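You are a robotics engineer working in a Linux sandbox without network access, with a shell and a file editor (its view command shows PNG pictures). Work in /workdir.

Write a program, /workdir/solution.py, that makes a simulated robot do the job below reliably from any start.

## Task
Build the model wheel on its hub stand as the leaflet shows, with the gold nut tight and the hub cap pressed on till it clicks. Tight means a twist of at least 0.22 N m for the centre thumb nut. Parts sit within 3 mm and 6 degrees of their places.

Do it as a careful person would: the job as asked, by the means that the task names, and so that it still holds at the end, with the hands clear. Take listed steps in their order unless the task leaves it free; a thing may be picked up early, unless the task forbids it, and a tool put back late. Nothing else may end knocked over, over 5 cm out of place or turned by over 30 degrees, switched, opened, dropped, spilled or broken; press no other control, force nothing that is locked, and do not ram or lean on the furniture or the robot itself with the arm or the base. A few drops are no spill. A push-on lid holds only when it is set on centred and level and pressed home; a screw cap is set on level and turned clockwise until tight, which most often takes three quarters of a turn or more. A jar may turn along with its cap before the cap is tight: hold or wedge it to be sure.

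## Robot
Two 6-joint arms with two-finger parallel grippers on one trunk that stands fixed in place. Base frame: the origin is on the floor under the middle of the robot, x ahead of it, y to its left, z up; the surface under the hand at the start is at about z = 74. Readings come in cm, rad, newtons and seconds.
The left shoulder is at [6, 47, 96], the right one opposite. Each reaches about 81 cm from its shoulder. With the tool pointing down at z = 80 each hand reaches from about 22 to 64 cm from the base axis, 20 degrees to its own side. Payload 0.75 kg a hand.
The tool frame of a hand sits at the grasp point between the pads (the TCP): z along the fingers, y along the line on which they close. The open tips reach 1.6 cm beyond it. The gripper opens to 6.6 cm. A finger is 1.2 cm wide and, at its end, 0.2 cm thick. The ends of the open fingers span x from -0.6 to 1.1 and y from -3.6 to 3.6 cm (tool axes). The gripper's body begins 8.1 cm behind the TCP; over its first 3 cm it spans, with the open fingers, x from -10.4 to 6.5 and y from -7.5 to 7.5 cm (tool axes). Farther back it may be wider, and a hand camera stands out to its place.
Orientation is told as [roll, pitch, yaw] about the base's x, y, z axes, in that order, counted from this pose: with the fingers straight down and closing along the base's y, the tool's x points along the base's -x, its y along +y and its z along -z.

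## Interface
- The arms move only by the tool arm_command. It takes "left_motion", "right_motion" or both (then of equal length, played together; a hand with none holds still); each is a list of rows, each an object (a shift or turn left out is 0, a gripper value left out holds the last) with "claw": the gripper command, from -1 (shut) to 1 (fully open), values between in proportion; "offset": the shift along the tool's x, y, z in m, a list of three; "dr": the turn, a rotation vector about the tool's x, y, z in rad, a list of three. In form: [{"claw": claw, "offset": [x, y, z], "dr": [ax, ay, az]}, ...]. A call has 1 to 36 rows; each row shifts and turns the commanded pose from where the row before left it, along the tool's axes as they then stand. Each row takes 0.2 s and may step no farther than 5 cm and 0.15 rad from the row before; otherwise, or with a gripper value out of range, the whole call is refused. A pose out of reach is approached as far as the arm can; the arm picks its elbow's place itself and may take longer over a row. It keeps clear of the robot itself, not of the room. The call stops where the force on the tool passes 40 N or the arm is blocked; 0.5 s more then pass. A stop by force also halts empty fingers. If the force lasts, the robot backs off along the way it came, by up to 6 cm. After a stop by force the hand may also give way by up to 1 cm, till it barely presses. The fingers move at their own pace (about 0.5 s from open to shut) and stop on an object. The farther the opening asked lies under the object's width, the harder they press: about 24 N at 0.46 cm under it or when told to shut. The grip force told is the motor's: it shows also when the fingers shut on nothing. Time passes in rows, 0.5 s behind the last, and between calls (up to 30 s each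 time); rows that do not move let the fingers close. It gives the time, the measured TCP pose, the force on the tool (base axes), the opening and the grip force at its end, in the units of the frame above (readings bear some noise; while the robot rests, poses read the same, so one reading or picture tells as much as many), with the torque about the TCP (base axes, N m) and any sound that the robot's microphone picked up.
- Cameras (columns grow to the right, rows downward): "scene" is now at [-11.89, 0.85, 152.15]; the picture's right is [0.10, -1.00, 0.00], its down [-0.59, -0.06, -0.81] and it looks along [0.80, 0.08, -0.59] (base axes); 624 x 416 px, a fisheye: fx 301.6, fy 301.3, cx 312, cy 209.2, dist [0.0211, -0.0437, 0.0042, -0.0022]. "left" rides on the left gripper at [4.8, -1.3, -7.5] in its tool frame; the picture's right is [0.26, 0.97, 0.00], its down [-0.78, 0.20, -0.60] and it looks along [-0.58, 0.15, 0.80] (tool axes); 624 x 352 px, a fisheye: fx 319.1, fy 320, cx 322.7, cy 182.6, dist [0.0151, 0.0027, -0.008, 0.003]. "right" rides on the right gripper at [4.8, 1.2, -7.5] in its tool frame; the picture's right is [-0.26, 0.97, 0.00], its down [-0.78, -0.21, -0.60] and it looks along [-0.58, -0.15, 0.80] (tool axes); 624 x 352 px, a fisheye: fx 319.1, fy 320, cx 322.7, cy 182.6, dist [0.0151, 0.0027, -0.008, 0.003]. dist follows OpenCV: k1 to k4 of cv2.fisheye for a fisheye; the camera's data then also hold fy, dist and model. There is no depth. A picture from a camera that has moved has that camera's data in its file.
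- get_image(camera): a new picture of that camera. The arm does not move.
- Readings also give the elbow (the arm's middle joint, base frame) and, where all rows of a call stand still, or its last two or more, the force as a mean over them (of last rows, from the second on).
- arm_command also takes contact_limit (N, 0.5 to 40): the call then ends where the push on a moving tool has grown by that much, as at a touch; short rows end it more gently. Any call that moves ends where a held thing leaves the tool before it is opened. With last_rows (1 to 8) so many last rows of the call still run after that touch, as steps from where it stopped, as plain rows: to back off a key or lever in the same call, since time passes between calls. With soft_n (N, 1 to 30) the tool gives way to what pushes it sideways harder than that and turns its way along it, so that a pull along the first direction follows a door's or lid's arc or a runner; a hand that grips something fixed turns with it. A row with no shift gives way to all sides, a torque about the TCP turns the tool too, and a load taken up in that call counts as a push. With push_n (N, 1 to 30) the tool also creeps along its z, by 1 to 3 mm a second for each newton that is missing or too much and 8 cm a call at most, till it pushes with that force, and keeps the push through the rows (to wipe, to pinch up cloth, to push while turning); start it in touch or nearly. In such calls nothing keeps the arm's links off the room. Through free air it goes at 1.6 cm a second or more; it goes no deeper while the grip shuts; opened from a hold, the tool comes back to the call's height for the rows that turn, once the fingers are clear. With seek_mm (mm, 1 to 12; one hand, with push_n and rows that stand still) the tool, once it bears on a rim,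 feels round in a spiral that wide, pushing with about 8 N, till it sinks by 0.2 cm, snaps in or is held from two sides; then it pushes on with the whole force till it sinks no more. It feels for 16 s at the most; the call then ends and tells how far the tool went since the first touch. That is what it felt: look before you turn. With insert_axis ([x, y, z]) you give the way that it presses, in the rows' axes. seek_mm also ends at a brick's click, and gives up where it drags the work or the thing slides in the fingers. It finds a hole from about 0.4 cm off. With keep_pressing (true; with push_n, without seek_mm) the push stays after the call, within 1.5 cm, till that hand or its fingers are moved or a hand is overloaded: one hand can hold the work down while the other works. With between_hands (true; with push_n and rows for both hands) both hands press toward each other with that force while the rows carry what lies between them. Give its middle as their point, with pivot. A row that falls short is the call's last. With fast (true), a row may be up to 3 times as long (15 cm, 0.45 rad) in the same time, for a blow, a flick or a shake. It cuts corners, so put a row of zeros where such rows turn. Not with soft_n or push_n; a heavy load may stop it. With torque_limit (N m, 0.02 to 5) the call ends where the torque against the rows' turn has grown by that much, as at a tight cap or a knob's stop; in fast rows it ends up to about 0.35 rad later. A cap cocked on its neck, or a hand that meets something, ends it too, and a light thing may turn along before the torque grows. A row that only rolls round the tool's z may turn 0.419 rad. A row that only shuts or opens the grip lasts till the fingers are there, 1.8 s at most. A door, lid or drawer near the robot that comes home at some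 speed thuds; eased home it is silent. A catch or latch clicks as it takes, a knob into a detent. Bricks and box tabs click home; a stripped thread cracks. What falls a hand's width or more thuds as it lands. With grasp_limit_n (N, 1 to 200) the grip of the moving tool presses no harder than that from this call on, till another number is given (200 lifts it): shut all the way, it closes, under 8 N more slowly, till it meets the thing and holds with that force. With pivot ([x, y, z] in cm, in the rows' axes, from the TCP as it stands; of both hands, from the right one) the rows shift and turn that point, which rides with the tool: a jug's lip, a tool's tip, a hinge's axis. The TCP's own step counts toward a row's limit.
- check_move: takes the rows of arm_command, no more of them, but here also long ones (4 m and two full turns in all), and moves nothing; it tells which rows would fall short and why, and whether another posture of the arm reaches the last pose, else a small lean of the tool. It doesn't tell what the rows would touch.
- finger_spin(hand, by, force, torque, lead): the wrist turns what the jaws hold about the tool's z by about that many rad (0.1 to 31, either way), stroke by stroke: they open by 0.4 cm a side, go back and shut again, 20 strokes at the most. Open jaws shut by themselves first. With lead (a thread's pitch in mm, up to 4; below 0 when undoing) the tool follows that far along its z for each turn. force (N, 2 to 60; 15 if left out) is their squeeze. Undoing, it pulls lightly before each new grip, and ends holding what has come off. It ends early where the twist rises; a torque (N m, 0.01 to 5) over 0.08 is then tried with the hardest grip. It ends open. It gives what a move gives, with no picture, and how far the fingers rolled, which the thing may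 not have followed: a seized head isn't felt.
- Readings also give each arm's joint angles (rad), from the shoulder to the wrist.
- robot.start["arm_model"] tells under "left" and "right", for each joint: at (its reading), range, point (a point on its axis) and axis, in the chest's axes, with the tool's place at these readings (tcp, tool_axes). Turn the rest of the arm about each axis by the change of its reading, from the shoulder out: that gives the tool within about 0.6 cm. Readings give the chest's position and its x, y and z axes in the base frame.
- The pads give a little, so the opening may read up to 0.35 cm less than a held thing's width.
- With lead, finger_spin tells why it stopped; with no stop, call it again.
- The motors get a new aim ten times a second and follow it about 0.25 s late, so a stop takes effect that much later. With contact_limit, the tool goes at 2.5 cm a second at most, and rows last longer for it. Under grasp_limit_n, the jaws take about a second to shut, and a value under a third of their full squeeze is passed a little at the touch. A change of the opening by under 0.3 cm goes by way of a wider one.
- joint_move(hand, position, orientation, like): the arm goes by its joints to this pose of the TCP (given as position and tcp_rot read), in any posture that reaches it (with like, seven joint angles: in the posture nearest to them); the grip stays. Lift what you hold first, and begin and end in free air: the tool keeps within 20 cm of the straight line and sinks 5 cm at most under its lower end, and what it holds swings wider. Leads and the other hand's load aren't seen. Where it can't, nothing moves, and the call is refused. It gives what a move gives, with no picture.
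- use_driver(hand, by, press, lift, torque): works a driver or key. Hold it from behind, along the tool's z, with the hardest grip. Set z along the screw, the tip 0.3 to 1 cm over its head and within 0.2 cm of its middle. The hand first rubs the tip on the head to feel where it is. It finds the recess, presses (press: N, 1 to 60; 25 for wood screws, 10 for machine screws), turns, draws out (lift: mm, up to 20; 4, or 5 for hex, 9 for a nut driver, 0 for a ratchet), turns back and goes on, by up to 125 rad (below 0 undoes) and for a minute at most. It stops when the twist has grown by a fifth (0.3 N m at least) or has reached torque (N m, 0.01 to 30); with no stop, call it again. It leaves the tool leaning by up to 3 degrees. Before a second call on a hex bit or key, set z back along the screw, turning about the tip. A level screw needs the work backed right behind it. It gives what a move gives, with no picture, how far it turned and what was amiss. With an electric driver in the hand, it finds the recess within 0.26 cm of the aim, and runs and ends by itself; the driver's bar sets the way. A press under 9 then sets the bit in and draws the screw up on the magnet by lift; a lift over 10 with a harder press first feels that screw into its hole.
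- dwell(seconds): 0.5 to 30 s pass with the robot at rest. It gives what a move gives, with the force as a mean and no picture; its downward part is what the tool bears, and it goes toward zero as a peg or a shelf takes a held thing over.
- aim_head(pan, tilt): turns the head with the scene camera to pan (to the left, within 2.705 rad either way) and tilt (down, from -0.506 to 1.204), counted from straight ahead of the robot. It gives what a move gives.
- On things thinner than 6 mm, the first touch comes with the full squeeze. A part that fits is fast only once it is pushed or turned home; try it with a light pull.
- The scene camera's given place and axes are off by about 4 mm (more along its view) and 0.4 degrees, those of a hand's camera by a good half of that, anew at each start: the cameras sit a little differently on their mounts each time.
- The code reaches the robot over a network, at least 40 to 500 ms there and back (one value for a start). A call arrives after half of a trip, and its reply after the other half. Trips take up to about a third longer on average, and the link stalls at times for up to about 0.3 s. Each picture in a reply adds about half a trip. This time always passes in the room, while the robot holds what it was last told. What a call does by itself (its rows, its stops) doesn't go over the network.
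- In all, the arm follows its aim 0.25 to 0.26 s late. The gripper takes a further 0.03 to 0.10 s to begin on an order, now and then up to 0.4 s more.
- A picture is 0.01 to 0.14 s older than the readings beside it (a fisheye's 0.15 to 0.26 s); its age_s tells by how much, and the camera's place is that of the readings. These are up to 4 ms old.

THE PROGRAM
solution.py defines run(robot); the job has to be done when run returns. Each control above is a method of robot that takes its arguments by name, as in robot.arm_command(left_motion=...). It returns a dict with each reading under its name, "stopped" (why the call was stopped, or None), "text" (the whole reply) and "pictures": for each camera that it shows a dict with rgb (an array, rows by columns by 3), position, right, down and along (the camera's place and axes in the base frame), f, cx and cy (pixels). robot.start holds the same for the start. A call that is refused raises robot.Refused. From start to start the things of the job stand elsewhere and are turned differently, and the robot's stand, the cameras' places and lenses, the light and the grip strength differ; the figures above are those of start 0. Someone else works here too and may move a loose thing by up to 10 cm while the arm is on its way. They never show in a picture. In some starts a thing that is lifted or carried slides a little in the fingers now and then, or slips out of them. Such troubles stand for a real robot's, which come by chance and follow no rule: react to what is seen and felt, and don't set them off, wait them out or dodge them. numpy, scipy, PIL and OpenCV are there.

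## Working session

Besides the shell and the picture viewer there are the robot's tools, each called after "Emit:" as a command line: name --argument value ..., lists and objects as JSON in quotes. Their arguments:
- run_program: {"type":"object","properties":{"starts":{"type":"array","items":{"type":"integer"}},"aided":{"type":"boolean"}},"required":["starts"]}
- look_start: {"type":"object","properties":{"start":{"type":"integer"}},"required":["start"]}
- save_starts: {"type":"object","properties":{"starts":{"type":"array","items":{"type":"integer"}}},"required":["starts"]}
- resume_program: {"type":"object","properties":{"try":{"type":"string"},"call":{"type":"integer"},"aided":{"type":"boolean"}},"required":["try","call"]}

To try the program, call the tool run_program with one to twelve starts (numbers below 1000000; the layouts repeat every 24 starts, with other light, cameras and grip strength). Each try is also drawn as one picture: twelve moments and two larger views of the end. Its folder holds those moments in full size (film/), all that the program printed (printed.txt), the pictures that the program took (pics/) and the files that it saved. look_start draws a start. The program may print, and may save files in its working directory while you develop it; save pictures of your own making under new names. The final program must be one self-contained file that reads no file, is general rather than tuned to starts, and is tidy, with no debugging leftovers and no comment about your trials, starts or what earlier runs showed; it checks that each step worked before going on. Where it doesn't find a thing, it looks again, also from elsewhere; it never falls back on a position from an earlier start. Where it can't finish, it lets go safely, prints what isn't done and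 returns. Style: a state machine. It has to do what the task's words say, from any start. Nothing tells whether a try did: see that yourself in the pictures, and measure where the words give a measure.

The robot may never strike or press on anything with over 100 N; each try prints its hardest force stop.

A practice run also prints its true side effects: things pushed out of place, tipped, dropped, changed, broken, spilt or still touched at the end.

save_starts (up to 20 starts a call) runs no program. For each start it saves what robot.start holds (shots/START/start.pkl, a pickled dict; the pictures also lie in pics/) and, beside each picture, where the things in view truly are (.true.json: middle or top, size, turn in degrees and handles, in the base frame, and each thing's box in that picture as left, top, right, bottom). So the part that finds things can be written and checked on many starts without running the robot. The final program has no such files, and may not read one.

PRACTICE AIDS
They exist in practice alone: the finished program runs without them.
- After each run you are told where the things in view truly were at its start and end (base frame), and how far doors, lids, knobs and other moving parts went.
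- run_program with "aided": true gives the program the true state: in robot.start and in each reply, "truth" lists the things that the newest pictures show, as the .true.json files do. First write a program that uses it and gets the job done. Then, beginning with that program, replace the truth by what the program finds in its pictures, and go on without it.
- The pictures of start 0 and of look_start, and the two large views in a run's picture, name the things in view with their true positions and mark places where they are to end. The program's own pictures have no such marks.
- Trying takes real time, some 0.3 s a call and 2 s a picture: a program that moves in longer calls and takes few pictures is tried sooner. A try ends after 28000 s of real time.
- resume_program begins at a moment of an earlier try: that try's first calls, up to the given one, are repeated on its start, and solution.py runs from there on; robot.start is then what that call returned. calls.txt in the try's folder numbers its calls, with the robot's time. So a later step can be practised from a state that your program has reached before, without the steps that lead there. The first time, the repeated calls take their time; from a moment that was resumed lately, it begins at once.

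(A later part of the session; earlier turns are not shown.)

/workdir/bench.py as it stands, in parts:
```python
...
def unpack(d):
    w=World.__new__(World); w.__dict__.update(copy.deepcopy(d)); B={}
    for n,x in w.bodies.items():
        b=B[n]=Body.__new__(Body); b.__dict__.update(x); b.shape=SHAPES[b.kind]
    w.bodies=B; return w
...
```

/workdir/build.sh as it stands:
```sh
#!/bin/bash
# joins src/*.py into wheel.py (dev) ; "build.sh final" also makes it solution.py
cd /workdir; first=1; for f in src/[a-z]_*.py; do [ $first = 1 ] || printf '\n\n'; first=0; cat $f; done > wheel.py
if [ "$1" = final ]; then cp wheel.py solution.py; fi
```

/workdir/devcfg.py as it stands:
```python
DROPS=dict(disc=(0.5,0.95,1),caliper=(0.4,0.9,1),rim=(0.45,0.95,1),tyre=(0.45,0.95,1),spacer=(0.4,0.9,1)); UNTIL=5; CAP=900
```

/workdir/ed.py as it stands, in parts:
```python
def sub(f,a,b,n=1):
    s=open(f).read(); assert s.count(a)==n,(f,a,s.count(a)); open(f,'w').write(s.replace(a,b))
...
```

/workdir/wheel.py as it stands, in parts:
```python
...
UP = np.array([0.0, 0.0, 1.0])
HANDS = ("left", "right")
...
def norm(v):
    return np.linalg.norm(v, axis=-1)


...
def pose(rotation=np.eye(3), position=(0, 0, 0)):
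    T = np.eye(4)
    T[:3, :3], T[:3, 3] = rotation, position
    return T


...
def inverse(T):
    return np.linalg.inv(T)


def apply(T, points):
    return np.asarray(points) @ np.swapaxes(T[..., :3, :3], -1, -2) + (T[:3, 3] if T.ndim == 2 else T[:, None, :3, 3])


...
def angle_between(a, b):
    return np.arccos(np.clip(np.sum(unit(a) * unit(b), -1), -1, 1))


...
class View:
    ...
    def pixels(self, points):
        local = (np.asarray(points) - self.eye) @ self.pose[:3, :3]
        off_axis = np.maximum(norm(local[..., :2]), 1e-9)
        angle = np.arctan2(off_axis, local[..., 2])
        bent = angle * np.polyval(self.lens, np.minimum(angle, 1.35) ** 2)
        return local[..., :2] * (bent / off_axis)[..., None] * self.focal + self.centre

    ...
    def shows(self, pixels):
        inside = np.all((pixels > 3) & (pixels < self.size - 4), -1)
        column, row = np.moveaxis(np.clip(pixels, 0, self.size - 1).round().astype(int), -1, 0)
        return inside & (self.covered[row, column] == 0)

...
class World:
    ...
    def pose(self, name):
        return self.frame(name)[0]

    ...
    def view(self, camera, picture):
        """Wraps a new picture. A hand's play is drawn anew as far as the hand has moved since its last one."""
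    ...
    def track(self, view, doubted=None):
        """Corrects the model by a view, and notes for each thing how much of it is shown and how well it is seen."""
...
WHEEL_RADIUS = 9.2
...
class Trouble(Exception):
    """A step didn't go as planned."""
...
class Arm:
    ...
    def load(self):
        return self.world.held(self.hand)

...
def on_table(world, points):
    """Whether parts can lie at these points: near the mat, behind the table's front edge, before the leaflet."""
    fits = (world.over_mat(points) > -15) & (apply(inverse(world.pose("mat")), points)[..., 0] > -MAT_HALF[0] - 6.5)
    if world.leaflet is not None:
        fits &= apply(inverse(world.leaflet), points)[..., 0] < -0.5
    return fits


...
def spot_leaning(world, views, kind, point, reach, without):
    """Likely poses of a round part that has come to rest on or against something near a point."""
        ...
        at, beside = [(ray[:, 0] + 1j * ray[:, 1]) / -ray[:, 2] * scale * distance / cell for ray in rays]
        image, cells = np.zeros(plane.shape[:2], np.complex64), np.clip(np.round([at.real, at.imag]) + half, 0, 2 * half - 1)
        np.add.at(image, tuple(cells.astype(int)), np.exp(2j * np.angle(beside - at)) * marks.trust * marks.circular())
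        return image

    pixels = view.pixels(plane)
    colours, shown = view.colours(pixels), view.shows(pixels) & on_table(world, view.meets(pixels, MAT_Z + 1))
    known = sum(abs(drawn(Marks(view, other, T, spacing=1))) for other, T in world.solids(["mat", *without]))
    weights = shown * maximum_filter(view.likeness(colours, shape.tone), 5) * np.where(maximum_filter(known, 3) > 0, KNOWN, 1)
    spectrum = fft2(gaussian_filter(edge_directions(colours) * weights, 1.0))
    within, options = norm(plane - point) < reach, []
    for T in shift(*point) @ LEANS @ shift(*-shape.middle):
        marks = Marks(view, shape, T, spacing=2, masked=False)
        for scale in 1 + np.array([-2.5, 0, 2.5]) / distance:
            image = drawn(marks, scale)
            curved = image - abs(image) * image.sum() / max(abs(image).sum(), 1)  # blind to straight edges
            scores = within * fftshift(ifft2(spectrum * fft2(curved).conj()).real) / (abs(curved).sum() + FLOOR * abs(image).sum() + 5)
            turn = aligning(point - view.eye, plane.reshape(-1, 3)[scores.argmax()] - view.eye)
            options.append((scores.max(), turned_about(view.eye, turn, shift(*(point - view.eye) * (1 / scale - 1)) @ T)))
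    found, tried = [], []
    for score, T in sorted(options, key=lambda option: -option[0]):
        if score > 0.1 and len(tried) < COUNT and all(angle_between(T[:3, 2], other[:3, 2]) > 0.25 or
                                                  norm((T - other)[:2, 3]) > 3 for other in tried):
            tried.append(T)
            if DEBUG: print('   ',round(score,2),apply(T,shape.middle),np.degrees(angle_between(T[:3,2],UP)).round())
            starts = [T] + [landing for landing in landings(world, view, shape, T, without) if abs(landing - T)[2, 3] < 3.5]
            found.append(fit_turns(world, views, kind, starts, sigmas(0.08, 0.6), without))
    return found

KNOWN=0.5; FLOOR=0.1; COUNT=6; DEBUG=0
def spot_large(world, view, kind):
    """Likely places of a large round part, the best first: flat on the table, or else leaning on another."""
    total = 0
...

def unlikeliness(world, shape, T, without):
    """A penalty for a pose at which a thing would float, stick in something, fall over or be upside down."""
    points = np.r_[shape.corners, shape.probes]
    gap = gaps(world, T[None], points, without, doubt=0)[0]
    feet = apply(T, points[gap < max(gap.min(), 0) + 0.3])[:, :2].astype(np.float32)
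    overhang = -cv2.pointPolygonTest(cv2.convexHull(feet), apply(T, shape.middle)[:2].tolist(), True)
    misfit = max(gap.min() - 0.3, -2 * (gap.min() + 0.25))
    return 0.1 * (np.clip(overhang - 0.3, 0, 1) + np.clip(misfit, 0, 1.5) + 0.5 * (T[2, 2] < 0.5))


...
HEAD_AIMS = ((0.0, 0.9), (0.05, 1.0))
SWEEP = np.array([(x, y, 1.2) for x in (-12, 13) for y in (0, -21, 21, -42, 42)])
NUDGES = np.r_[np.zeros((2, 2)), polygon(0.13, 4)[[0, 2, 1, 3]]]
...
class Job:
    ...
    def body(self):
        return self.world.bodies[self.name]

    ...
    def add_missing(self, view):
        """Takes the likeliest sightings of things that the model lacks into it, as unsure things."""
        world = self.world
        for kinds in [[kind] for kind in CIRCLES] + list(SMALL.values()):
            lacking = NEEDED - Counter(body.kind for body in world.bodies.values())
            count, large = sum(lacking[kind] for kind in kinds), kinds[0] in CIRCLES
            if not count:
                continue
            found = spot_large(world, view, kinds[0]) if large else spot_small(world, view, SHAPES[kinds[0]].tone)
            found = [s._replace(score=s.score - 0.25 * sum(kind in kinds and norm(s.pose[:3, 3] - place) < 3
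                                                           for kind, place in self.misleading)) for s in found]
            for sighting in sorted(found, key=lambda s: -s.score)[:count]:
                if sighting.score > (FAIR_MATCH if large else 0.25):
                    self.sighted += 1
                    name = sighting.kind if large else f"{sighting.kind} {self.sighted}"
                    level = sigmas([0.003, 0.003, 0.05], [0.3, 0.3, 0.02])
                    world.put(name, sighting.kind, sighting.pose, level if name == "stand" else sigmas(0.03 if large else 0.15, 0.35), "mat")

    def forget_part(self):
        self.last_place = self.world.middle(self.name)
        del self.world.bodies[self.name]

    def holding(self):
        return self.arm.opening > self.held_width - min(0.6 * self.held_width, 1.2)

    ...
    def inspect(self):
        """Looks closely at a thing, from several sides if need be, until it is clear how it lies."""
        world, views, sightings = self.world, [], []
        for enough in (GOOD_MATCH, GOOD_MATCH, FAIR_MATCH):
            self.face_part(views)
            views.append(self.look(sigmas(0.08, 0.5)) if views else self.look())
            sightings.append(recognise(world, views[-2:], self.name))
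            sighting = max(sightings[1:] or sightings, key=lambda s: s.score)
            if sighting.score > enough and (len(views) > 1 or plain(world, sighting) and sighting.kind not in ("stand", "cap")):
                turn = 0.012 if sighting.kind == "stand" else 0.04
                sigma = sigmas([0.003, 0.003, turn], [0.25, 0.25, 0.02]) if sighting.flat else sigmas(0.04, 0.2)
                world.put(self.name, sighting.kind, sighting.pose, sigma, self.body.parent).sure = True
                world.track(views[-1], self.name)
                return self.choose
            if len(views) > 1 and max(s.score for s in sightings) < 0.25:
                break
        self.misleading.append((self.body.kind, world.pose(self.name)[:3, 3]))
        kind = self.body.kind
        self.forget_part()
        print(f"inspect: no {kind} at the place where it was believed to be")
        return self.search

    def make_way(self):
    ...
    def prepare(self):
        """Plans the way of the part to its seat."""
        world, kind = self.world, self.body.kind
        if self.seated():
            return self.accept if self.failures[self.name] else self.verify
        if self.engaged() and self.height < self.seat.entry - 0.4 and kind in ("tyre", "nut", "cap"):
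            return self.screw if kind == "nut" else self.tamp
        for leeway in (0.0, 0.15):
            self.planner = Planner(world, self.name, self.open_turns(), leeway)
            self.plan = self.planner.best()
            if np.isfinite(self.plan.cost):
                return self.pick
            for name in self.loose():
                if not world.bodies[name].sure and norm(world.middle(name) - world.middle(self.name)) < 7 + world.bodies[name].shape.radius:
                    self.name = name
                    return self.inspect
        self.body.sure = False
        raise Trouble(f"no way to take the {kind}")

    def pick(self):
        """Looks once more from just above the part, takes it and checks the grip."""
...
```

```bash
cd /workdir && cat ed.py && python - <<'E'
from ed import *
sub(F,"            if DEBUG: print('   ',round(score,2),apply(T,shape.middle),np.degrees(angle_between(T[:3,2],UP)).round())\n","")
sub(F,"\nKNOWN=0.5; FLOOR=0.1; COUNT=6; DEBUG=0\n","\n\n")
sub(F,"> 0, KNOWN, 1)","> 0, 0.5, 1)")
sub(F,"FLOOR * abs","0.1 * abs")
sub(F,"""        if score > 0.1 and len(tried) < COUNT and all(angle_between(T[:3, 2], other[:3, 2]) > 0.25 or
                                                  norm((T - other)[:2, 3]) > 3 for other in tried):
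""","""        novel = all(angle_between(T[:3, 2], other[:3, 2]) > 0.25 or norm((T - other)[:2, 3]) > 3 for other in tried)
        if score > 0.1 and len(tried) < 6 and novel:
""")
E
./build.sh; grep -n "DEBUG\|KNOWN\|FLOOR\|COUNT" wheel.py; cat k8.py; cat k5.py; cat k3.py; cat dev.py
```

```text
def sub(f,a,b,n=1):
    s=open(f).read(); assert s.count(a)==n,(f,a,s.count(a)); open(f,'w').write(s.replace(a,b))
def between(f,a,b,new):
    s=open(f).read(); i=s.index(a); j=s.index(b,i); open(f,'w').write(s[:i]+new+s[j:])
A,B,C,D,E,F,G=['src/'+n+'.py' for n in('a_base','b_vision','c_world','d_plan','e_arm','f_find','g_job')]
from k5 import *
ims=[]
for run,call in(('018_start192',243),('018_start194',212),('018_start198',243)):
  n=0
  for i,w,v,tr in views_from(run,call,45):
    p=apply(w.pose('stand'),[0,0,5.5]); t=[t for t in tr if 'spacer' in t['name']]
    if not t or not v.shows(v.pixels(np.array(t[0]['centre']))) or n>3 or (v.camera=='scene' and n): continue
    for k in [k for k in w.bodies if 'spacer' in k]: del w.bodies[k]
    t0=time.time(); f=sorted(spot_leaning(w,[v],'spacer',p,9.5,[]),key=lambda s:-s.score); t=t[0]; n+=1
    print(run[-3:],i,v.camera,'d %.0f'%norm(v.eye-p),t['tilt'],'%.1fs'%(time.time()-t0),' | '.join('%.2f e%s t%.0f'%(s.score,(apply(s.pose,SHAPES['spacer'].middle)-t['centre']).round(1),np.degrees(angle_between(s.pose[:3,2],UP))) for s in f[:3]),flush=True)
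    z=v.camera=='scene'; im=crop(v,[(SHAPES['spacer'],f[0].pose)] if f else [],np.array(t['centre']),40 if z else 80,4 if z else 2,text=str(i)); ims.append(im)
sheet(ims,4)
from dv import *
import wheel
def state_at(run,call):
    st=[x for x in pickle.load(open(f'/workdir/runs/{run}/states.pkl','rb')) if x[0]>=call][0]
    d=pickle.loads(st[2]); w=d['world']
    for b in w.bodies.values(): b.shape=SHAPES[b.kind]
    return st[0],d,w
def rep(s): return '%.2f %s tilt %.0f%s'%(s.score,apply(s.pose,SHAPES[s.kind].middle),np.degrees(angle_between(s.pose[:3,2],UP)),' flat' if s.flat else '')
def views_from(run,call,n):
    L=load(run)
    for i in range(call,len(L)):
        if L[i][0]=='get_image' and n>0:
            n-=1; _,d,w=[state_at(run,x[0]) for x in pickle.load(open(f'/workdir/runs/{run}/states.pkl','rb')) if x[0]<i][-1]
            c=L[i][1]['camera']; w.read(L[i-1][2]); v=w.view(c,L[i][2]['pictures'][c]); w.track(v); yield i,w,v,L[i][2]['truth']
if __name__=='__main__':
    run,call,kind,n=sys.argv[1],int(sys.argv[2]),sys.argv[3],int(sys.argv[4]); ims=[]
    for i,w,v,tr in views_from(run,call,n):
        f=spot_leaning(w,[v],kind,w.middle('stand')+UP,0.8*(8.6+SHAPES[kind].radius),[]); print(i,v.camera,[rep(s) for s in f])
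        z=v.camera=='scene'; im=crop(v,[(SHAPES[kind],max(f,key=lambda s:s.score).pose)] if f else [],w.middle('stand'),52 if z else 156,6 if z else 2,text=str(i)); ims.append(cv2.resize(im,(416,416),interpolation=cv2.INTER_AREA))
    sheet(ims,3)
from dv import *
from bench import unpack
import glob
for f in sorted(glob.glob('bench2/015*.pkl'))[int(sys.argv[1])::2]:
    run=f[7:-4]; L=load(run); out=''
    for r in pickle.load(open(f,'rb')):
        nxt={'stand':'disc','caliper':'rim','rim':'tyre'}.get(str(r['name']).split()[0])
        if not nxt or r['state']!=('inspect' if nxt=='disc' else 'verify'): continue
        w=unpack(r['world']); v=w.view(r['hand'],L[r['i']][2]['pictures'][r['hand']]); w.track(v); w.bodies.pop(nxt,None)
        s=max(spot_leaning(w,[v],nxt,w.middle('stand')+UP,6,[]),key=lambda s:s.score,default=None)
        if s: out+=' %s %.2f(%.0f,%.1f)'%(nxt,s.score,np.degrees(angle_between(s.pose[:3,2],UP)),norm((s.pose-w.pose('stand'))[:2,3]))
    print(run,out,flush=True)
# dev wrapper: logs everything, compares with truth when aided
from dv import *
from devlog import Logged
import wheel, traceback, builtins
CAP=1500
DROPS={}; UNTIL=99
exec(open('/workdir/devcfg.py').read())
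STD=('left_','right_','time_s','chest','head','left joints','right joints','taken','stops so far')
class Dev(Job):
    def __init__(s,rb):
        super().__init__(rb); s.truth=[]; s.f=open('dev.txt','w'); s.said=0
    def p(s,*a): print('%d %.0f'%(len(s.robot.log)-1,s.robot.t),*a,file=s.f,flush=True)
    def extras(s):
        for i in range(s.said,len(s.robot.log)):
            for l in s.robot.log[i][2].get('text','').split('\n'):
                if i and l.strip() and not l.startswith(STD): print('   #%d'%i,l[:170],file=s.f,flush=True)
        s.said=len(s.robot.log)
    def terr(s,name):
        w=s.world
        if name not in w.bodies: return ''
        b=w.bodies[name]; m=w.middle(name); T=w.pose(name); out='%s %s seen %.2f shown %d tilt %.0f'%(b.kind,m,b.seen,b.shown,np.degrees(angle_between(T[:3,2],UP)))
        c=[t for t in s.truth if KIND.get(t['name'])==b.kind]
        if c:
            t=min(c,key=lambda t:norm(np.array(t['centre'])-m)); per=b.shape.period
            out+='/%.0f err %s'%(t['tilt'],m-t['centre'])+(' dyaw %.0f'%np.degrees(wrap(np.arctan2(T[1,0],T[0,0])-np.radians(t['yaw']),per)) if per else '')
        return out
    def picture(s,c):
        v=super().picture(c); s.truth=s.robot.log[-1][2].get('truth') or []; s.pend=(len(s.robot.log)-1,c,v); return v
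    def note(s):
        i,c,v=s.pend; w=s.world
        s.robot.notes.append((i,c,v.pose,v.white,b'',w.tool(c) if c in HANDS else None,w.openings.get(c),{n:(b.kind,w.pose(n),b.seen,b.shown) for n,b in w.bodies.items()}))
    def look(s,*a):
        v=super().look(*a); s.note(); s.extras(); x=''
        if s.name in s.world.bodies and s.body.kind in SEATS and s.seat.base in s.world.bodies:
            _,o,an=s.misfit(s.name)
            if norm(o[:2])<1.5: x=' off %s %.0f w %.2f wheel %.2f/%d'%(o,np.degrees(an),s.arm.opening,*s.world.agreement('stand'))
        s.p('    look',s.terr(s.name)+x); return v
    def add_missing(s,v):
        old=set(s.world.bodies); super().add_missing(v); s.note()
        for n in set(s.world.bodies)-old:
            if len(old)>2: s.p('    new',s.terr(n))
    def carry(s):
        k=s.body.kind; s.dropped=getattr(s,'dropped',Counter()); rnd=np.random.RandomState(int(s.robot.t*10))
        if k in DROPS and s.dropped[k]<DROPS[k][2] and s.plan.final and not s.failures[s.name]:
            s.dropped[k]+=1; a=s.arm; f=rnd.uniform(*DROPS[k][:2])
            def send(rows,**o):
                del a.send; n=max(int(f*len(rows)),3); rows=rows[:n+3]; rows[n-2]['claw']=claw_for(a.opening+0.9); s.p('   DROP',k,'%.2f'%f)
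                a.send(rows); a.forget(); raise Stopped('let go on purpose')
            a.send=send
        return super().carry()
    def advance(s,state):
        if state.__name__ in('prepare','screw','fit','search','review') :
            d={k:v for k,v in s.__dict__.items() if k not in('f','robot','pend','planner')}
            for a in s.arms.values(): a.robot=None
            sh={n:b.shape for n,b in s.world.bodies.items()}
            for b in s.world.bodies.values(): b.shape=None
            s.robot.states.append((len(s.robot.log)-1,state.__name__,pickle.dumps(d)))
            for n,b in s.world.bodies.items(): b.shape=sh[n]
            for a in s.arms.values(): a.robot=s.robot
        t=time.process_time(); nxt=super().advance(state); s.extras(); n=state.__name__; x=''
        if n in('prepare','make_way') and nxt==s.pick:
            P=s.plan; T=s.world.pose(s.name)@P.grasp; x='%s cost %.1f final %d open %.1f skew %s tilt %.0f pitch %.0f'%(P.hand,P.cost,P.final,P.opening,P.skew,np.degrees(angle_between(T[:3,2],-UP)),np.degrees(angle_between(P.grasp[:3,2],-UP)))
        if n=='inspect': x=s.terr(s.name)
        if n in('take_nut','turn_nut','tighten'): x='w %.2f h %.2f turn %.2f'%(s.arm.opening,s.height,s.hand_turn())
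        if n=='screw' and nxt==s.take_nut: x='%s pitch %.0f %.2f..%.2f'%(s.stroke.hand,np.degrees(angle_between(s.stroke.grasp[:3,2],-UP)),s.stroke.first,s.stroke.last)
        if n=='accept': x=s.terr(s.name)+' | '+s.terr('stand')
        if n=='pick': x='w %.2f'%s.arm.opening
        if n not in('choose',): s.p(n,s.name,x,'cpu %.1f'%(time.process_time()-t))
        return nxt
def restore(job,run,call):
    st=[x for x in pickle.load(open(f'/workdir/runs/{run}/states.pkl','rb')) if x[0]==call][0]
    job.__dict__.update(pickle.loads(st[2])); job.said=0
    for a in job.arms.values(): a.robot=job.robot
    for b in job.world.bodies.values(): b.shape=SHAPES[b.kind]
    if st[1] in('fit','screw'): job.planner=Planner(job.world,job.name,job.open_turns())
    return getattr(job,st[1])
def run(robot,resume=None):
    rb=Logged(robot); rb.states=[]
    if resume: rb.start=load(resume[0])[0][2]
    job=Dev(rb)
    wheel.print=lambda *a: (job.p('!!',*a),builtins.print(*a) if a[0].startswith(('Not','The')) else None)
    rec=wheel.recognise
    def recognise(w,views,name):
        x=rec(w,views,name); job.p('    rec',x.kind,'%.2f'%x.score,'flat' if x.flat else 'tilt %.0f'%np.degrees(angle_between(x.pose[:3,2],UP))); return x
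    wheel.recognise=recognise
    res=Arm.resistance
    def resistance(a):
        r=res(a); job.p('    twist %.3f turn %.3f w %.2f'%(r,job.hand_turn(),a.opening)); return r
    Arm.resistance=resistance
    try:
        state=restore(job,*resume) if resume else job.search
        while state:
            state=job.advance(state)
            if state and (rb.t>CAP or len(job.built)>=UNTIL or sum(job.setbacks.values())>14+2*len(DROPS)): job.p('!! capped'); print('capped'); break
    except Exception as e: job.p(traceback.format_exc()); print('failed',repr(e))
    finally: Arm.resistance=res; wheel.recognise=rec; rb.save(); pickle.dump(rb.states,open('states.pkl','wb'))
```

```bash
cd /workdir && for r in 192 194 198; do echo == $r; grep -n "new spacer\|inspect spacer\|rec spacer\|!!" runs/018_start$r/dev.txt | cut -c1-170 | tail -42; done
```

```text
== 192
279:320 640     rec spacer 0.20 tilt 46
281:322 646     rec spacer 0.34 tilt 49
283:324 653     rec spacer 0.20 tilt 52
284:324 653 !! inspect: no spacer at the place where it was believed to be
285:324 653 inspect spacer 25  cpu 1.6
287:327 661     new spacer [39.61  9.59 76.67] seen 0.00 shown 0 tilt 0/45 err [-6.69  7.29 -1.33]
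290:329 664     rec spacer 0.00 tilt 0
292:331 667     rec spacer 0.00 tilt 0
293:331 667 !! inspect: no spacer at the place where it was believed to be
294:331 667 inspect spacer 26  cpu 0.8
297:337 679     new spacer [70.51 10.6  75.54] seen 0.00 shown 0 tilt 38/45 err [24.21  8.3  -2.46]
300:339 684     rec spacer 0.47 tilt 48
302:341 687     rec spacer 0.53 tilt 49
304:343 695     rec spacer 0.26 tilt 52
305:343 695 inspect spacer 27 spacer [71.05 15.66 76.35] seen 0.12 shown 112 tilt 49 cpu 1.7
308:345 702 !! pick: the spacer doesn't lie as it did
312:347 705     rec spacer 0.54 tilt 51
314:349 712     rec spacer 0.38 tilt 60
316:351 715     rec spacer 0.61 tilt 65
317:351 715 inspect spacer 27 spacer [72.08 16.61 75.65] seen 0.75 shown 49 tilt 67 cpu 1.6
318:351 715 !! prepare: no way to take the spacer
322:353 721     rec spacer 0.62 tilt 68
324:355 725     rec spacer 0.54 tilt 60
326:357 730     rec spacer 0.35 tilt 58
327:357 730 inspect spacer 27 spacer [72.32 17.2  75.23] seen 0.12 shown 102 tilt 60 cpu 1.6
328:357 730 !! prepare: no way to take the spacer
332:359 737     rec spacer 0.50 tilt 52
334:361 742     rec spacer 0.42 tilt 41
336:363 746     rec spacer 0.35 tilt 60
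337:363 746 inspect spacer 27 spacer [71.38 15.72 75.81] seen 0.11 shown 106 tilt 41 cpu 1.7
340:369 759 !! pick: the grip on the spacer is 0.0 cm wide
344:373 767     rec spacer 0.67 tilt 57
346:375 771     rec spacer 0.56 tilt 56
348:377 778     rec spacer 0.30 tilt 55
349:377 778 inspect spacer 27 spacer [71.87 16.24 75.8 ] seen 0.49 shown 51 tilt 58 cpu 1.8
350:377 778 !! prepare: no way to take the spacer
354:379 784     rec spacer 0.59 tilt 58
356:381 788     rec spacer 0.59 tilt 59
358:383 794     rec spacer 0.26 tilt 69
359:383 794 inspect spacer 27 spacer [72.13 16.64 75.6 ] seen 0.19 shown 106 tilt 59 cpu 1.8
360:383 794 !! prepare: no way to take the spacer
363:384 801 !! Not done: spacer, nut, insert, insert, insert, insert, insert, cap
== 194
205:236 459     new spacer [70.79 16.88 75.65] seen 0.00 shown 0 tilt 38/0 err [27.09 13.98 -5.15]
208:238 462     rec spacer 0.57 tilt 53
210:240 468     rec spacer 0.57 tilt 57
212:242 473     rec spacer 0.31 tilt 55
213:242 473 inspect spacer 21 spacer [71.4  21.59 76.47] seen 0.12 shown 94 tilt 57/0 err [27.7  18.69 -4.33] cpu 1.7
214:242 473 !! prepare: no way to take the spacer
218:244 480     rec spacer 0.71 tilt 54
220:246 487     rec spacer 0.49 tilt 58
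222:248 490     rec spacer 0.34 tilt 56
223:248 490 inspect spacer 21 spacer [71.52 21.53 76.27] seen 0.15 shown 107 tilt 58/0 err [27.82 18.63 -4.53] cpu 1.7
224:248 490 !! prepare: no way to take the spacer
228:250 496     rec spacer 0.66 tilt 50
230:252 499     rec spacer 0.26 tilt 51
232:254 503     rec spacer 0.58 tilt 66
233:254 503 inspect spacer 21 spacer [72.37 21.83 75.38] seen 0.73 shown 47 tilt 69/0 err [28.67 18.93 -5.42] cpu 1.8
234:254 503 !! prepare: no way to take the spacer
238:256 511     rec spacer 0.55 tilt 60
240:258 517     rec spacer 0.58 tilt 58
242:260 521     rec spacer 0.25 tilt 60
243:260 521 inspect spacer 21 spacer [71.52 22.3  76.51] seen 0.10 shown 113 tilt 58/0 err [27.82 19.4  -4.29] cpu 1.7
244:260 521 !! prepare: no way to take the spacer
248:262 528     rec spacer 0.63 tilt 57
250:264 534     rec spacer 0.51 tilt 59
252:266 538     rec spacer 0.41 tilt 56
253:266 538 inspect spacer 21 spacer [71.81 23.16 76.1 ] seen 0.21 shown 104 tilt 59/0 err [28.11 20.26 -4.7 ] cpu 1.7
254:266 538 !! prepare: no way to take the spacer
258:268 545     rec spacer 0.59 tilt 50
260:270 551     rec spacer 0.52 tilt 53
262:272 556     rec spacer 0.23 tilt 56
263:272 556 inspect spacer 21 spacer [72.   22.5  75.74] seen 0.06 shown 82 tilt 53/0 err [28.3  19.6  -5.06] cpu 1.7
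264:272 556 !! prepare: no way to take the spacer
268:274 563     rec spacer 0.72 tilt 57
270:276 569     rec spacer 0.59 tilt 56
272:278 573     rec spacer 0.17 tilt 49
273:278 573 inspect spacer 21 spacer [72.2  22.37 75.48] seen 0.16 shown 108 tilt 56/0 err [28.5  19.47 -5.32] cpu 1.6
274:278 573 !! prepare: no way to take the spacer
278:280 578     rec spacer 0.64 tilt 49
280:282 584     rec spacer 0.49 tilt 52
282:284 589     rec spacer 0.33 tilt 61
283:284 589 inspect spacer 21 spacer [72.37 22.11 75.36] seen 0.13 shown 101 tilt 52/0 err [28.67 19.21 -5.44] cpu 1.7
284:284 589 !! prepare: no way to take the spacer
287:285 597 !! Not done: spacer, nut, insert, insert, insert, insert, insert, cap
== 198
266:317 628     new spacer [ 35.07 -18.71  74.51] seen 0.00 shown 0 tilt 0/9 err [-12.03 -23.41  -6.59]
269:319 631     rec spacer 0.07 flat
271:321 634     rec spacer 0.00 tilt 0
272:321 634 !! inspect: no spacer at the place where it was believed to be
273:321 634 inspect spacer 28  cpu 1.4
275:324 642     new spacer [76.85 10.98 75.67] seen 0.00 shown 0 tilt 38/9 err [29.75  6.28 -5.43]
278:326 645     rec spacer 0.56 tilt 48
280:328 652     rec spacer 0.44 tilt 47
282:330 656     rec spacer 0.25 tilt 47
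283:330 656 inspect spacer 29 spacer [77.18 11.14 75.68] seen 0.17 shown 102 tilt 47/9 err [30.08  6.44 -5.42] cpu 1.6
284:330 656 !! prepare: no way to take the spacer
288:332 662     rec spacer 0.53 tilt 48
290:334 668     rec spacer 0.53 tilt 49
292:336 672     rec spacer 0.19 tilt 19
293:336 672 inspect spacer 29 spacer [76.76 14.73 75.81] seen 0.08 shown 117 tilt 49/9 err [29.66 10.03 -5.29] cpu 1.6
294:336 672 !! prepare: no way to take the spacer
298:338 679     rec spacer 0.60 tilt 48
300:340 685     rec spacer 0.54 tilt 49
302:342 690     rec spacer 0.25 tilt 49
303:342 690 inspect spacer 29 spacer [76.88 15.68 75.68] seen 0.21 shown 116 tilt 49/9 err [29.78 10.98 -5.42] cpu 1.8
304:342 690 !! prepare: no way to take the spacer
308:344 696     rec spacer 0.65 tilt 48
310:346 702     rec spacer 0.53 tilt 49
312:348 709     rec spacer 0.51 tilt 49
313:348 709 inspect spacer 29 spacer [77.05 15.49 75.45] seen 0.65 shown 69 tilt 48/9 err [29.95 10.79 -5.65] cpu 1.6
314:348 709 !! prepare: no way to take the spacer
318:350 714     rec spacer 0.63 tilt 48
320:352 719     rec spacer 0.52 tilt 47
322:354 724     rec spacer 0.17 tilt 45
323:354 724 inspect spacer 29 spacer [76.54 15.47 75.93] seen 0.08 shown 81 tilt 47/9 err [29.44 10.77 -5.17] cpu 2.1
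324:354 724 !! prepare: no way to take the spacer
328:356 733     rec spacer 0.61 tilt 47
330:358 739     rec spacer 0.56 tilt 47
332:360 744     rec spacer 0.17 tilt 48
333:360 744 inspect spacer 29 spacer [76.44 15.64 76.14] seen 0.12 shown 104 tilt 47/9 err [29.34 10.94 -4.96] cpu 1.7
334:360 744 !! prepare: no way to take the spacer
338:362 754     rec spacer 0.60 tilt 48
340:364 760     rec spacer 0.54 tilt 48
342:366 765     rec spacer 0.28 tilt 48
343:366 765 inspect spacer 29 spacer [76.31 15.7  76.29] seen 0.07 shown 83 tilt 48/9 err [29.21 11.   -4.81] cpu 1.6
344:366 765 !! prepare: no way to take the spacer
347:367 774 !! Not done: spacer, nut, insert, insert, insert, insert, insert, cap
```

```bash
cd /workdir && cat dv.py | head -60; cat r1.py; cat r3.py
```

```text
import os
os.environ.setdefault('OPENBLAS_NUM_THREADS','1')
import pickle, time, sys
from wheel import *
np.set_printoptions(precision=2,suppress=True,linewidth=200)
KIND={'brake disc':'disc','brake caliper':'caliper','wheel rim':'rim','model tyre':'tyre','spacer collar':'spacer','spoke insert':'insert','centre thumb nut':'nut','hub cap':'cap','hub stand':'stand','wheel board':'mat'}
def load(run): return pickle.load(open(f'/workdir/runs/{run}/log.pkl','rb'))
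def truth_poses(truth):
    out={};k=0
    for t in truth:
        if t['name'] not in KIND: continue
        kind=name=KIND[t['name']]
        if kind=='insert': name=f'insert{k}'; k+=1
        out[name]=(kind,shift(*t['centre'])@rz(np.radians(t['yaw']+(90 if kind=='mat' else 0)))@shift(z=-t['size'][2]/2),t['tilt'])
    return out
def overlay(view,solids,sc=2,flip=True,text=None):
    im=cv2.resize(view.image[:,:,::-1].astype(np.uint8),None,fx=sc,fy=sc,interpolation=cv2.INTER_CUBIC)
    c,_=cv2.findContours(cv2.resize(view.covered,None,fx=sc,fy=sc),cv2.RETR_LIST,cv2.CHAIN_APPROX_NONE); cv2.drawContours(im,c,-1,(255,0,255),1)
    for k,(sh,T) in enumerate(solids):
        m=Marks(view,sh,T,[s for j,s in enumerate(solids) if j!=k])
        if not len(m): continue
        for p,s in zip((m.pixels+.5)*sc-.5,m.scan(3).support()): cv2.circle(im,(int(p[0]*16),int(p[1]*16)),12,(0,255,255) if s>0.4 else (0,0,255),-1,shift=4)
    if flip and view.camera!='scene': im=im[::-1,::-1].copy()
    if text: cv2.putText(im,text,(5,18),0,0.6,(0,255,255),2)
    return im
def sheet(ims,cols,name='a'):
    ims=list(ims); H=max(i.shape[0] for i in ims); W=max(i.shape[1] for i in ims); ims=[cv2.copyMakeBorder(i,0,H-i.shape[0],0,W-i.shape[1],0) for i in ims]
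    while len(ims)%cols: ims.append(ims[0]*0)
    cv2.imwrite(f'/workdir/v/{name}.png',np.vstack([np.hstack(ims[k:k+cols]) for k in range(0,len(ims),cols)]))
def merged(*truths):
    out=[]
    for tr in truths:
        for t in tr:
            if 'centre' in t and not any(o['name']==t['name'] and (t['name']!='spoke insert' or norm(np.subtract(o['centre'],t['centre']))<1.2) for o in out): out.append(t)
    return out
def noted(run):
    L=load(run); out={}
    for i,c,P,white,_,tool,op,B in pickle.load(open(f'/workdir/runs/{run}/notes.pkl','rb')):
        v=View(c,L[i][2]['pictures'][c],white); v.pose=P
        if tool is not None: v.cover_fingers(tool,op)
        v.B=B; v.tool=tool; v.truth=L[i][2].get('truth'); out[i]=v
    return out
def show(run,ids,sc=1.5,cols=2,marks=True,name='a'):
    V=noted(run); sheet([overlay(V[i],[(SHAPES[k],T) for k,T,_,_ in V[i].B.values()] if marks else [],sc,text=str(i)) for i in ids],cols,name)
def crop(v,solids,point,half=80,sc=3,text=None,gamma=0.7):
    img=v.image; v.image=np.clip((img/255)**gamma*255,0,255); vv=v.image; v.image=img
    im=cv2.resize(vv[:,:,::-1].astype(np.uint8),None,fx=sc,fy=sc,interpolation=cv2.INTER_CUBIC)
    for k,(sh,T) in enumerate(solids):
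        m=Marks(v,sh,T,[s for j,s in enumerate(solids) if j!=k],spacing=5)
        if not len(m): continue
        for p,s in zip((m.pixels+.5)*sc-.5,m.scan(3).support()): cv2.circle(im,(int(p[0]*16),int(p[1]*16)),14,(0,255,0) if s>0.4 else (0,0,255),-1,shift=4)
    c=((v.pixels(point)+.5)*sc).astype(int); H=half*sc; im=cv2.copyMakeBorder(im,H,H,H,H,0); c=np.clip(c,0,v.size*sc); im=im[c[1]:c[1]+2*H,c[0]:c[0]+2*H]
    if v.camera!='scene': im=im[::-1,::-1].copy()
    if text: cv2.putText(im,text,(5,18),0,0.6,(0,255,255),2)
    return im
def plot(x,y,c=None,size=(330,330),text=''):
    im=np.full((size[1],size[0],3),255,np.uint8); x,y=np.asarray(x,float),np.asarray(y,float)
    (x0,x1),(y0,y1)=np.percentile(x,[0.3,99.7]),np.percentile(y,[0.3,99.7]); fx=lambda v:int(10+(v-x0)/(x1-x0+1e-9)*(size[0]-20)); fy=lambda v:int(size[1]-10-(v-y0)/(y1-y0+1e-9)*(size[1]-40))
    cv2.line(im,(fx(0),0),(fx(0),size[1]),(200,200,200)); cv2.line(im,(0,fy(0)),(size[0],fy(0)),(200,200,200))
    for k in range(len(x)): cv2.circle(im,(fx(x[k]),fy(y[k])),1,(0,0,0) if c is None else [(255,0,0),(0,0,255),(0,160,0),(0,160,200)][int(c[k])],-1)
# r1.py RUN name ids... : crops around a part, plain and with marks
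from dv import *
run,name=sys.argv[1:3]; V=noted(run); a=[];b=[]
for i in map(int,sys.argv[3:]):
    v=V[i]; k,T,_,_=v.B[name]; p=apply(T,SHAPES[k].middle)
    half=int(np.clip(1000/norm(p-v.eye),40,110)); sc=3
    a.append(cv2.resize(crop(v,[],p,half,sc,str(i)),(320,320),interpolation=cv2.INTER_AREA)); b.append(cv2.resize(crop(v,[(SHAPES[k],T) for k,T,_,_ in v.B.values()],p,half,sc),(320,320),interpolation=cv2.INTER_AREA))
n=len(a); cols=min(n,4); ims=[]
for s in range(0,n,cols):
    pad=[a[0]*0]*(cols-len(a[s:s+cols])); ims+=a[s:s+cols]+pad+b[s:s+cols]+pad
sheet(ims,cols)
# r3.py RUN:name:id ... crops around a part, plain and with marks of that part only
from dv import *
a=[];b=[]; C={}
for arg in sys.argv[1:]:
    run,name,i=arg.split(':'); i=int(i)
    if run not in C: C={run:noted(run)}
    v=C[run][i]
    if name=='?': name=[l for l in open(f'runs/{run}/dev.txt') if l.split()[0].isdigit() and int(l.split()[0])>=i and ' look ' not in l and '!!' not in l and ' rec ' not in l][0].split(); name=' '.join(name[3:5])
    k,T,seen,_=v.B[name]; p=apply(T,SHAPES[k].middle)
    half=int(np.clip(1250/norm(p-v.eye),40,110)); sc=max(2,round(160/half))
    a.append(cv2.resize(crop(v,[],p,half,sc,'%s %d %.2f'%(run[-2:],i,seen)),(320,320),interpolation=cv2.INTER_AREA)); b.append(cv2.resize(crop(v,[(SHAPES[k],T) for k,T,_,_ in v.B.values()],p,half,sc),(320,320),interpolation=cv2.INTER_AREA))
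n=len(a); cols=min(n,4); ims=[]
for s in range(0,n,cols):
    pad=[a[0]*0]*(cols-len(a[s:s+cols])); ims+=a[s:s+cols]+pad+b[s:s+cols]+pad
sheet(ims,cols)
```

```bash
cd /workdir && python k8.py 2>&1 | cut -c1-200
```

```text
192 246 scene d 88 45 0.8s 0.64 e[-5.9  3.5  2.7] t53 | 0.64 e[-5.9  3.5  2.7] t53 | 0.58 e[-7.1  3.6  4.4] t60
192 293 left d 29 45 0.8s 0.50 e[-1.5 -3.8  1.9] t57 | 0.38 e[-4.5 -4.2  4.3] t53 | 0.33 e[-1.3 -6.6  2.5] t54
192 311 left d 40 45 0.8s 0.47 e[-1.2 -3.1  2.2] t38 | 0.36 e[ 1.  -0.8  0.8] t53 | 0.35 e[-0.9 -1.2  2.9] t58
192 324 right d 38 45 0.5s 
194 215 scene d 87 0 0.8s 0.56 e[-4.4  3.3  1.5] t60 | 0.53 e[-4.6  1.8  1.2] t46 | 0.46 e[-0.4  0.2  1. ] t44
198 246 scene d 95 9 0.7s 0.57 e[ 1.1 -9.1 -0.2] t34 | 0.41 e[ 3.9  1.2 -0. ] t31 | 0.35 e[ 1.6 -8.7  0.2] t37
198 303 right d 24 9 0.8s 0.52 e[0.2 0.2 0.3] t21 | 0.46 e[0.3 0.1 0.8] t60 | 0.44 e[0.3 0.3 0.2] t34
198 317 right d 41 9 0.8s 0.80 e[ 0.2  0.4 -0.1] t9 | 0.80 e[ 0.3  0.5 -0.2] t8 | 0.66 e[ 9.2 -3.3 -1.1] t27
```

```bash
cd /workdir && python - <<'E'
from ed import *
sub(F,"fits &= apply(inverse(world.leaflet), points)[..., 0] < -0.5","fits &= apply(inverse(world.leaflet), points)[..., 0] < -2.2")
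sub(F,'''def unlikeliness(''','''def spot_on_wheel(world, view):
    """Likely places of a spacer that lies on the wheel, where its tone doesn't set it off."""
    top = apply(world.pose("stand"), 5.5 * UP)
    found = spot_leaning(world, [view], "spacer", top, WHEEL_RADIUS, []) if view.shows(view.pixels(top)) else []
    return [sighting for sighting in found if sighting.score > 0.55 and sighting.pose[2, 2] > 0.88]


def unlikeliness(''')
sub(G,'''            found = [s._replace(''','''            if kinds == ["spacer"] and "tyre" in self.built and view.camera in HANDS:
                found += spot_on_wheel(world, view)
            found = [s._replace(''')
sub(G,"SWEEP = np.array([(x, y, 1.2) for x in (-12, 13) for y in (0, -21, 21, -42, 42)])","SWEEP = np.array([(0, 0, 1.2)] + [(x, y, 1.2) for x in (-12, 13) for y in (0, -21, 21, -42, 42)])")
sub(G,'''    def holding(self):''','''    def dismiss_part(self):
        """Forgets a thing that may have been mistaken for a part, and distrusts its place from now on."""
        self.misleading.append((self.body.kind, self.world.pose(self.name)[:3, 3]))
        self.forget_part()

    def holding(self):''')
sub(G,'''        self.misleading.append((self.body.kind, world.pose(self.name)[:3, 3]))
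        kind = self.body.kind
        self.forget_part()
        print(f"inspect: no {kind} at the place where it was believed to be")
        return self.search
''','''        print(f"inspect: no {self.body.kind} at the place where it was believed to be")
        self.dismiss_part()
        return self.search
''')
sub(G,'''        self.body.sure = False
        raise Trouble(f"no way to take the {kind}")''','''        self.body.sure = False
        if self.failures[self.name] % 3 == 2:
            self.dismiss_part()
        raise Trouble(f"no way to take the {kind}")''')
E
./build.sh; cat > k9.py <<'E'
from k5 import *
import glob
from bench import unpack
# phantoms: hand views of the wheel with the tyre on, spacer taken out of the model
for f in sorted(glob.glob('bench2/015*.pkl'))[int(sys.argv[1])::2]:
    run=f[7:-4]; L=load(run); out=''
    for r in pickle.load(open(f,'rb')):
        if not(str(r['name']).startswith('tyre') and r['state']=='verify' or str(r['name']).startswith('spacer') and r['state']=='inspect'): continue
        w=unpack(r['world']); v=w.view(r['hand'],L[r['i']][2]['pictures'][r['hand']]); w.track(v)
        if w.bodies['tyre'].parent!='stand': continue
        for k in [k for k in w.bodies if 'spacer' in k]: del w.bodies[k]
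        out+=' ['+' '.join('%.2f(%.0f,%s)'%(s.score,np.degrees(angle_between(s.pose[:3,2],UP)),(s.pose-w.pose('stand'))[:3,3].round(1)) for s in spot_on_wheel(w,v))+']'
    print(run,out,flush=True)
E
(python k9.py 0 > o1.txt 2>&1 &  python k9.py 1 > o2.txt 2>&1; wait); cat o1.txt o2.txt
```

```text
015_start60  []
015_start62  [] []
015_start64  []
015_start67  [] []
015_start69  []
015_start78  [] []
015_start61  [] []
015_start63  []
015_start65  []
015_start68  []
015_start71  [] []
015_start83  []
```

```bash
cd /workdir && : > devcfg.py && timeout 550 python dry.py 0 10 2>&1 | tail -8; echo "DROPS=dict(spacer=(0.3,0.8,1),nut=(0.25,0.8,1),insert=(0.25,0.9,2),cap=(0.25,0.8,1)); CAP=1500" > devcfg.py; cp wheel.py wheel019.py; cat solution.py
```

```text
0 The wheel is built; the nut was tightened with 0.45 N m and the cap clicked.
   t 711 cpu 20 set-downs 0 []
10 The wheel is built; the nut was tightened with 0.45 N m and the cap clicked.
   t 738 cpu 20 set-downs 1 []
import sys; sys.path.insert(0,'/workdir')
from dev import run
```

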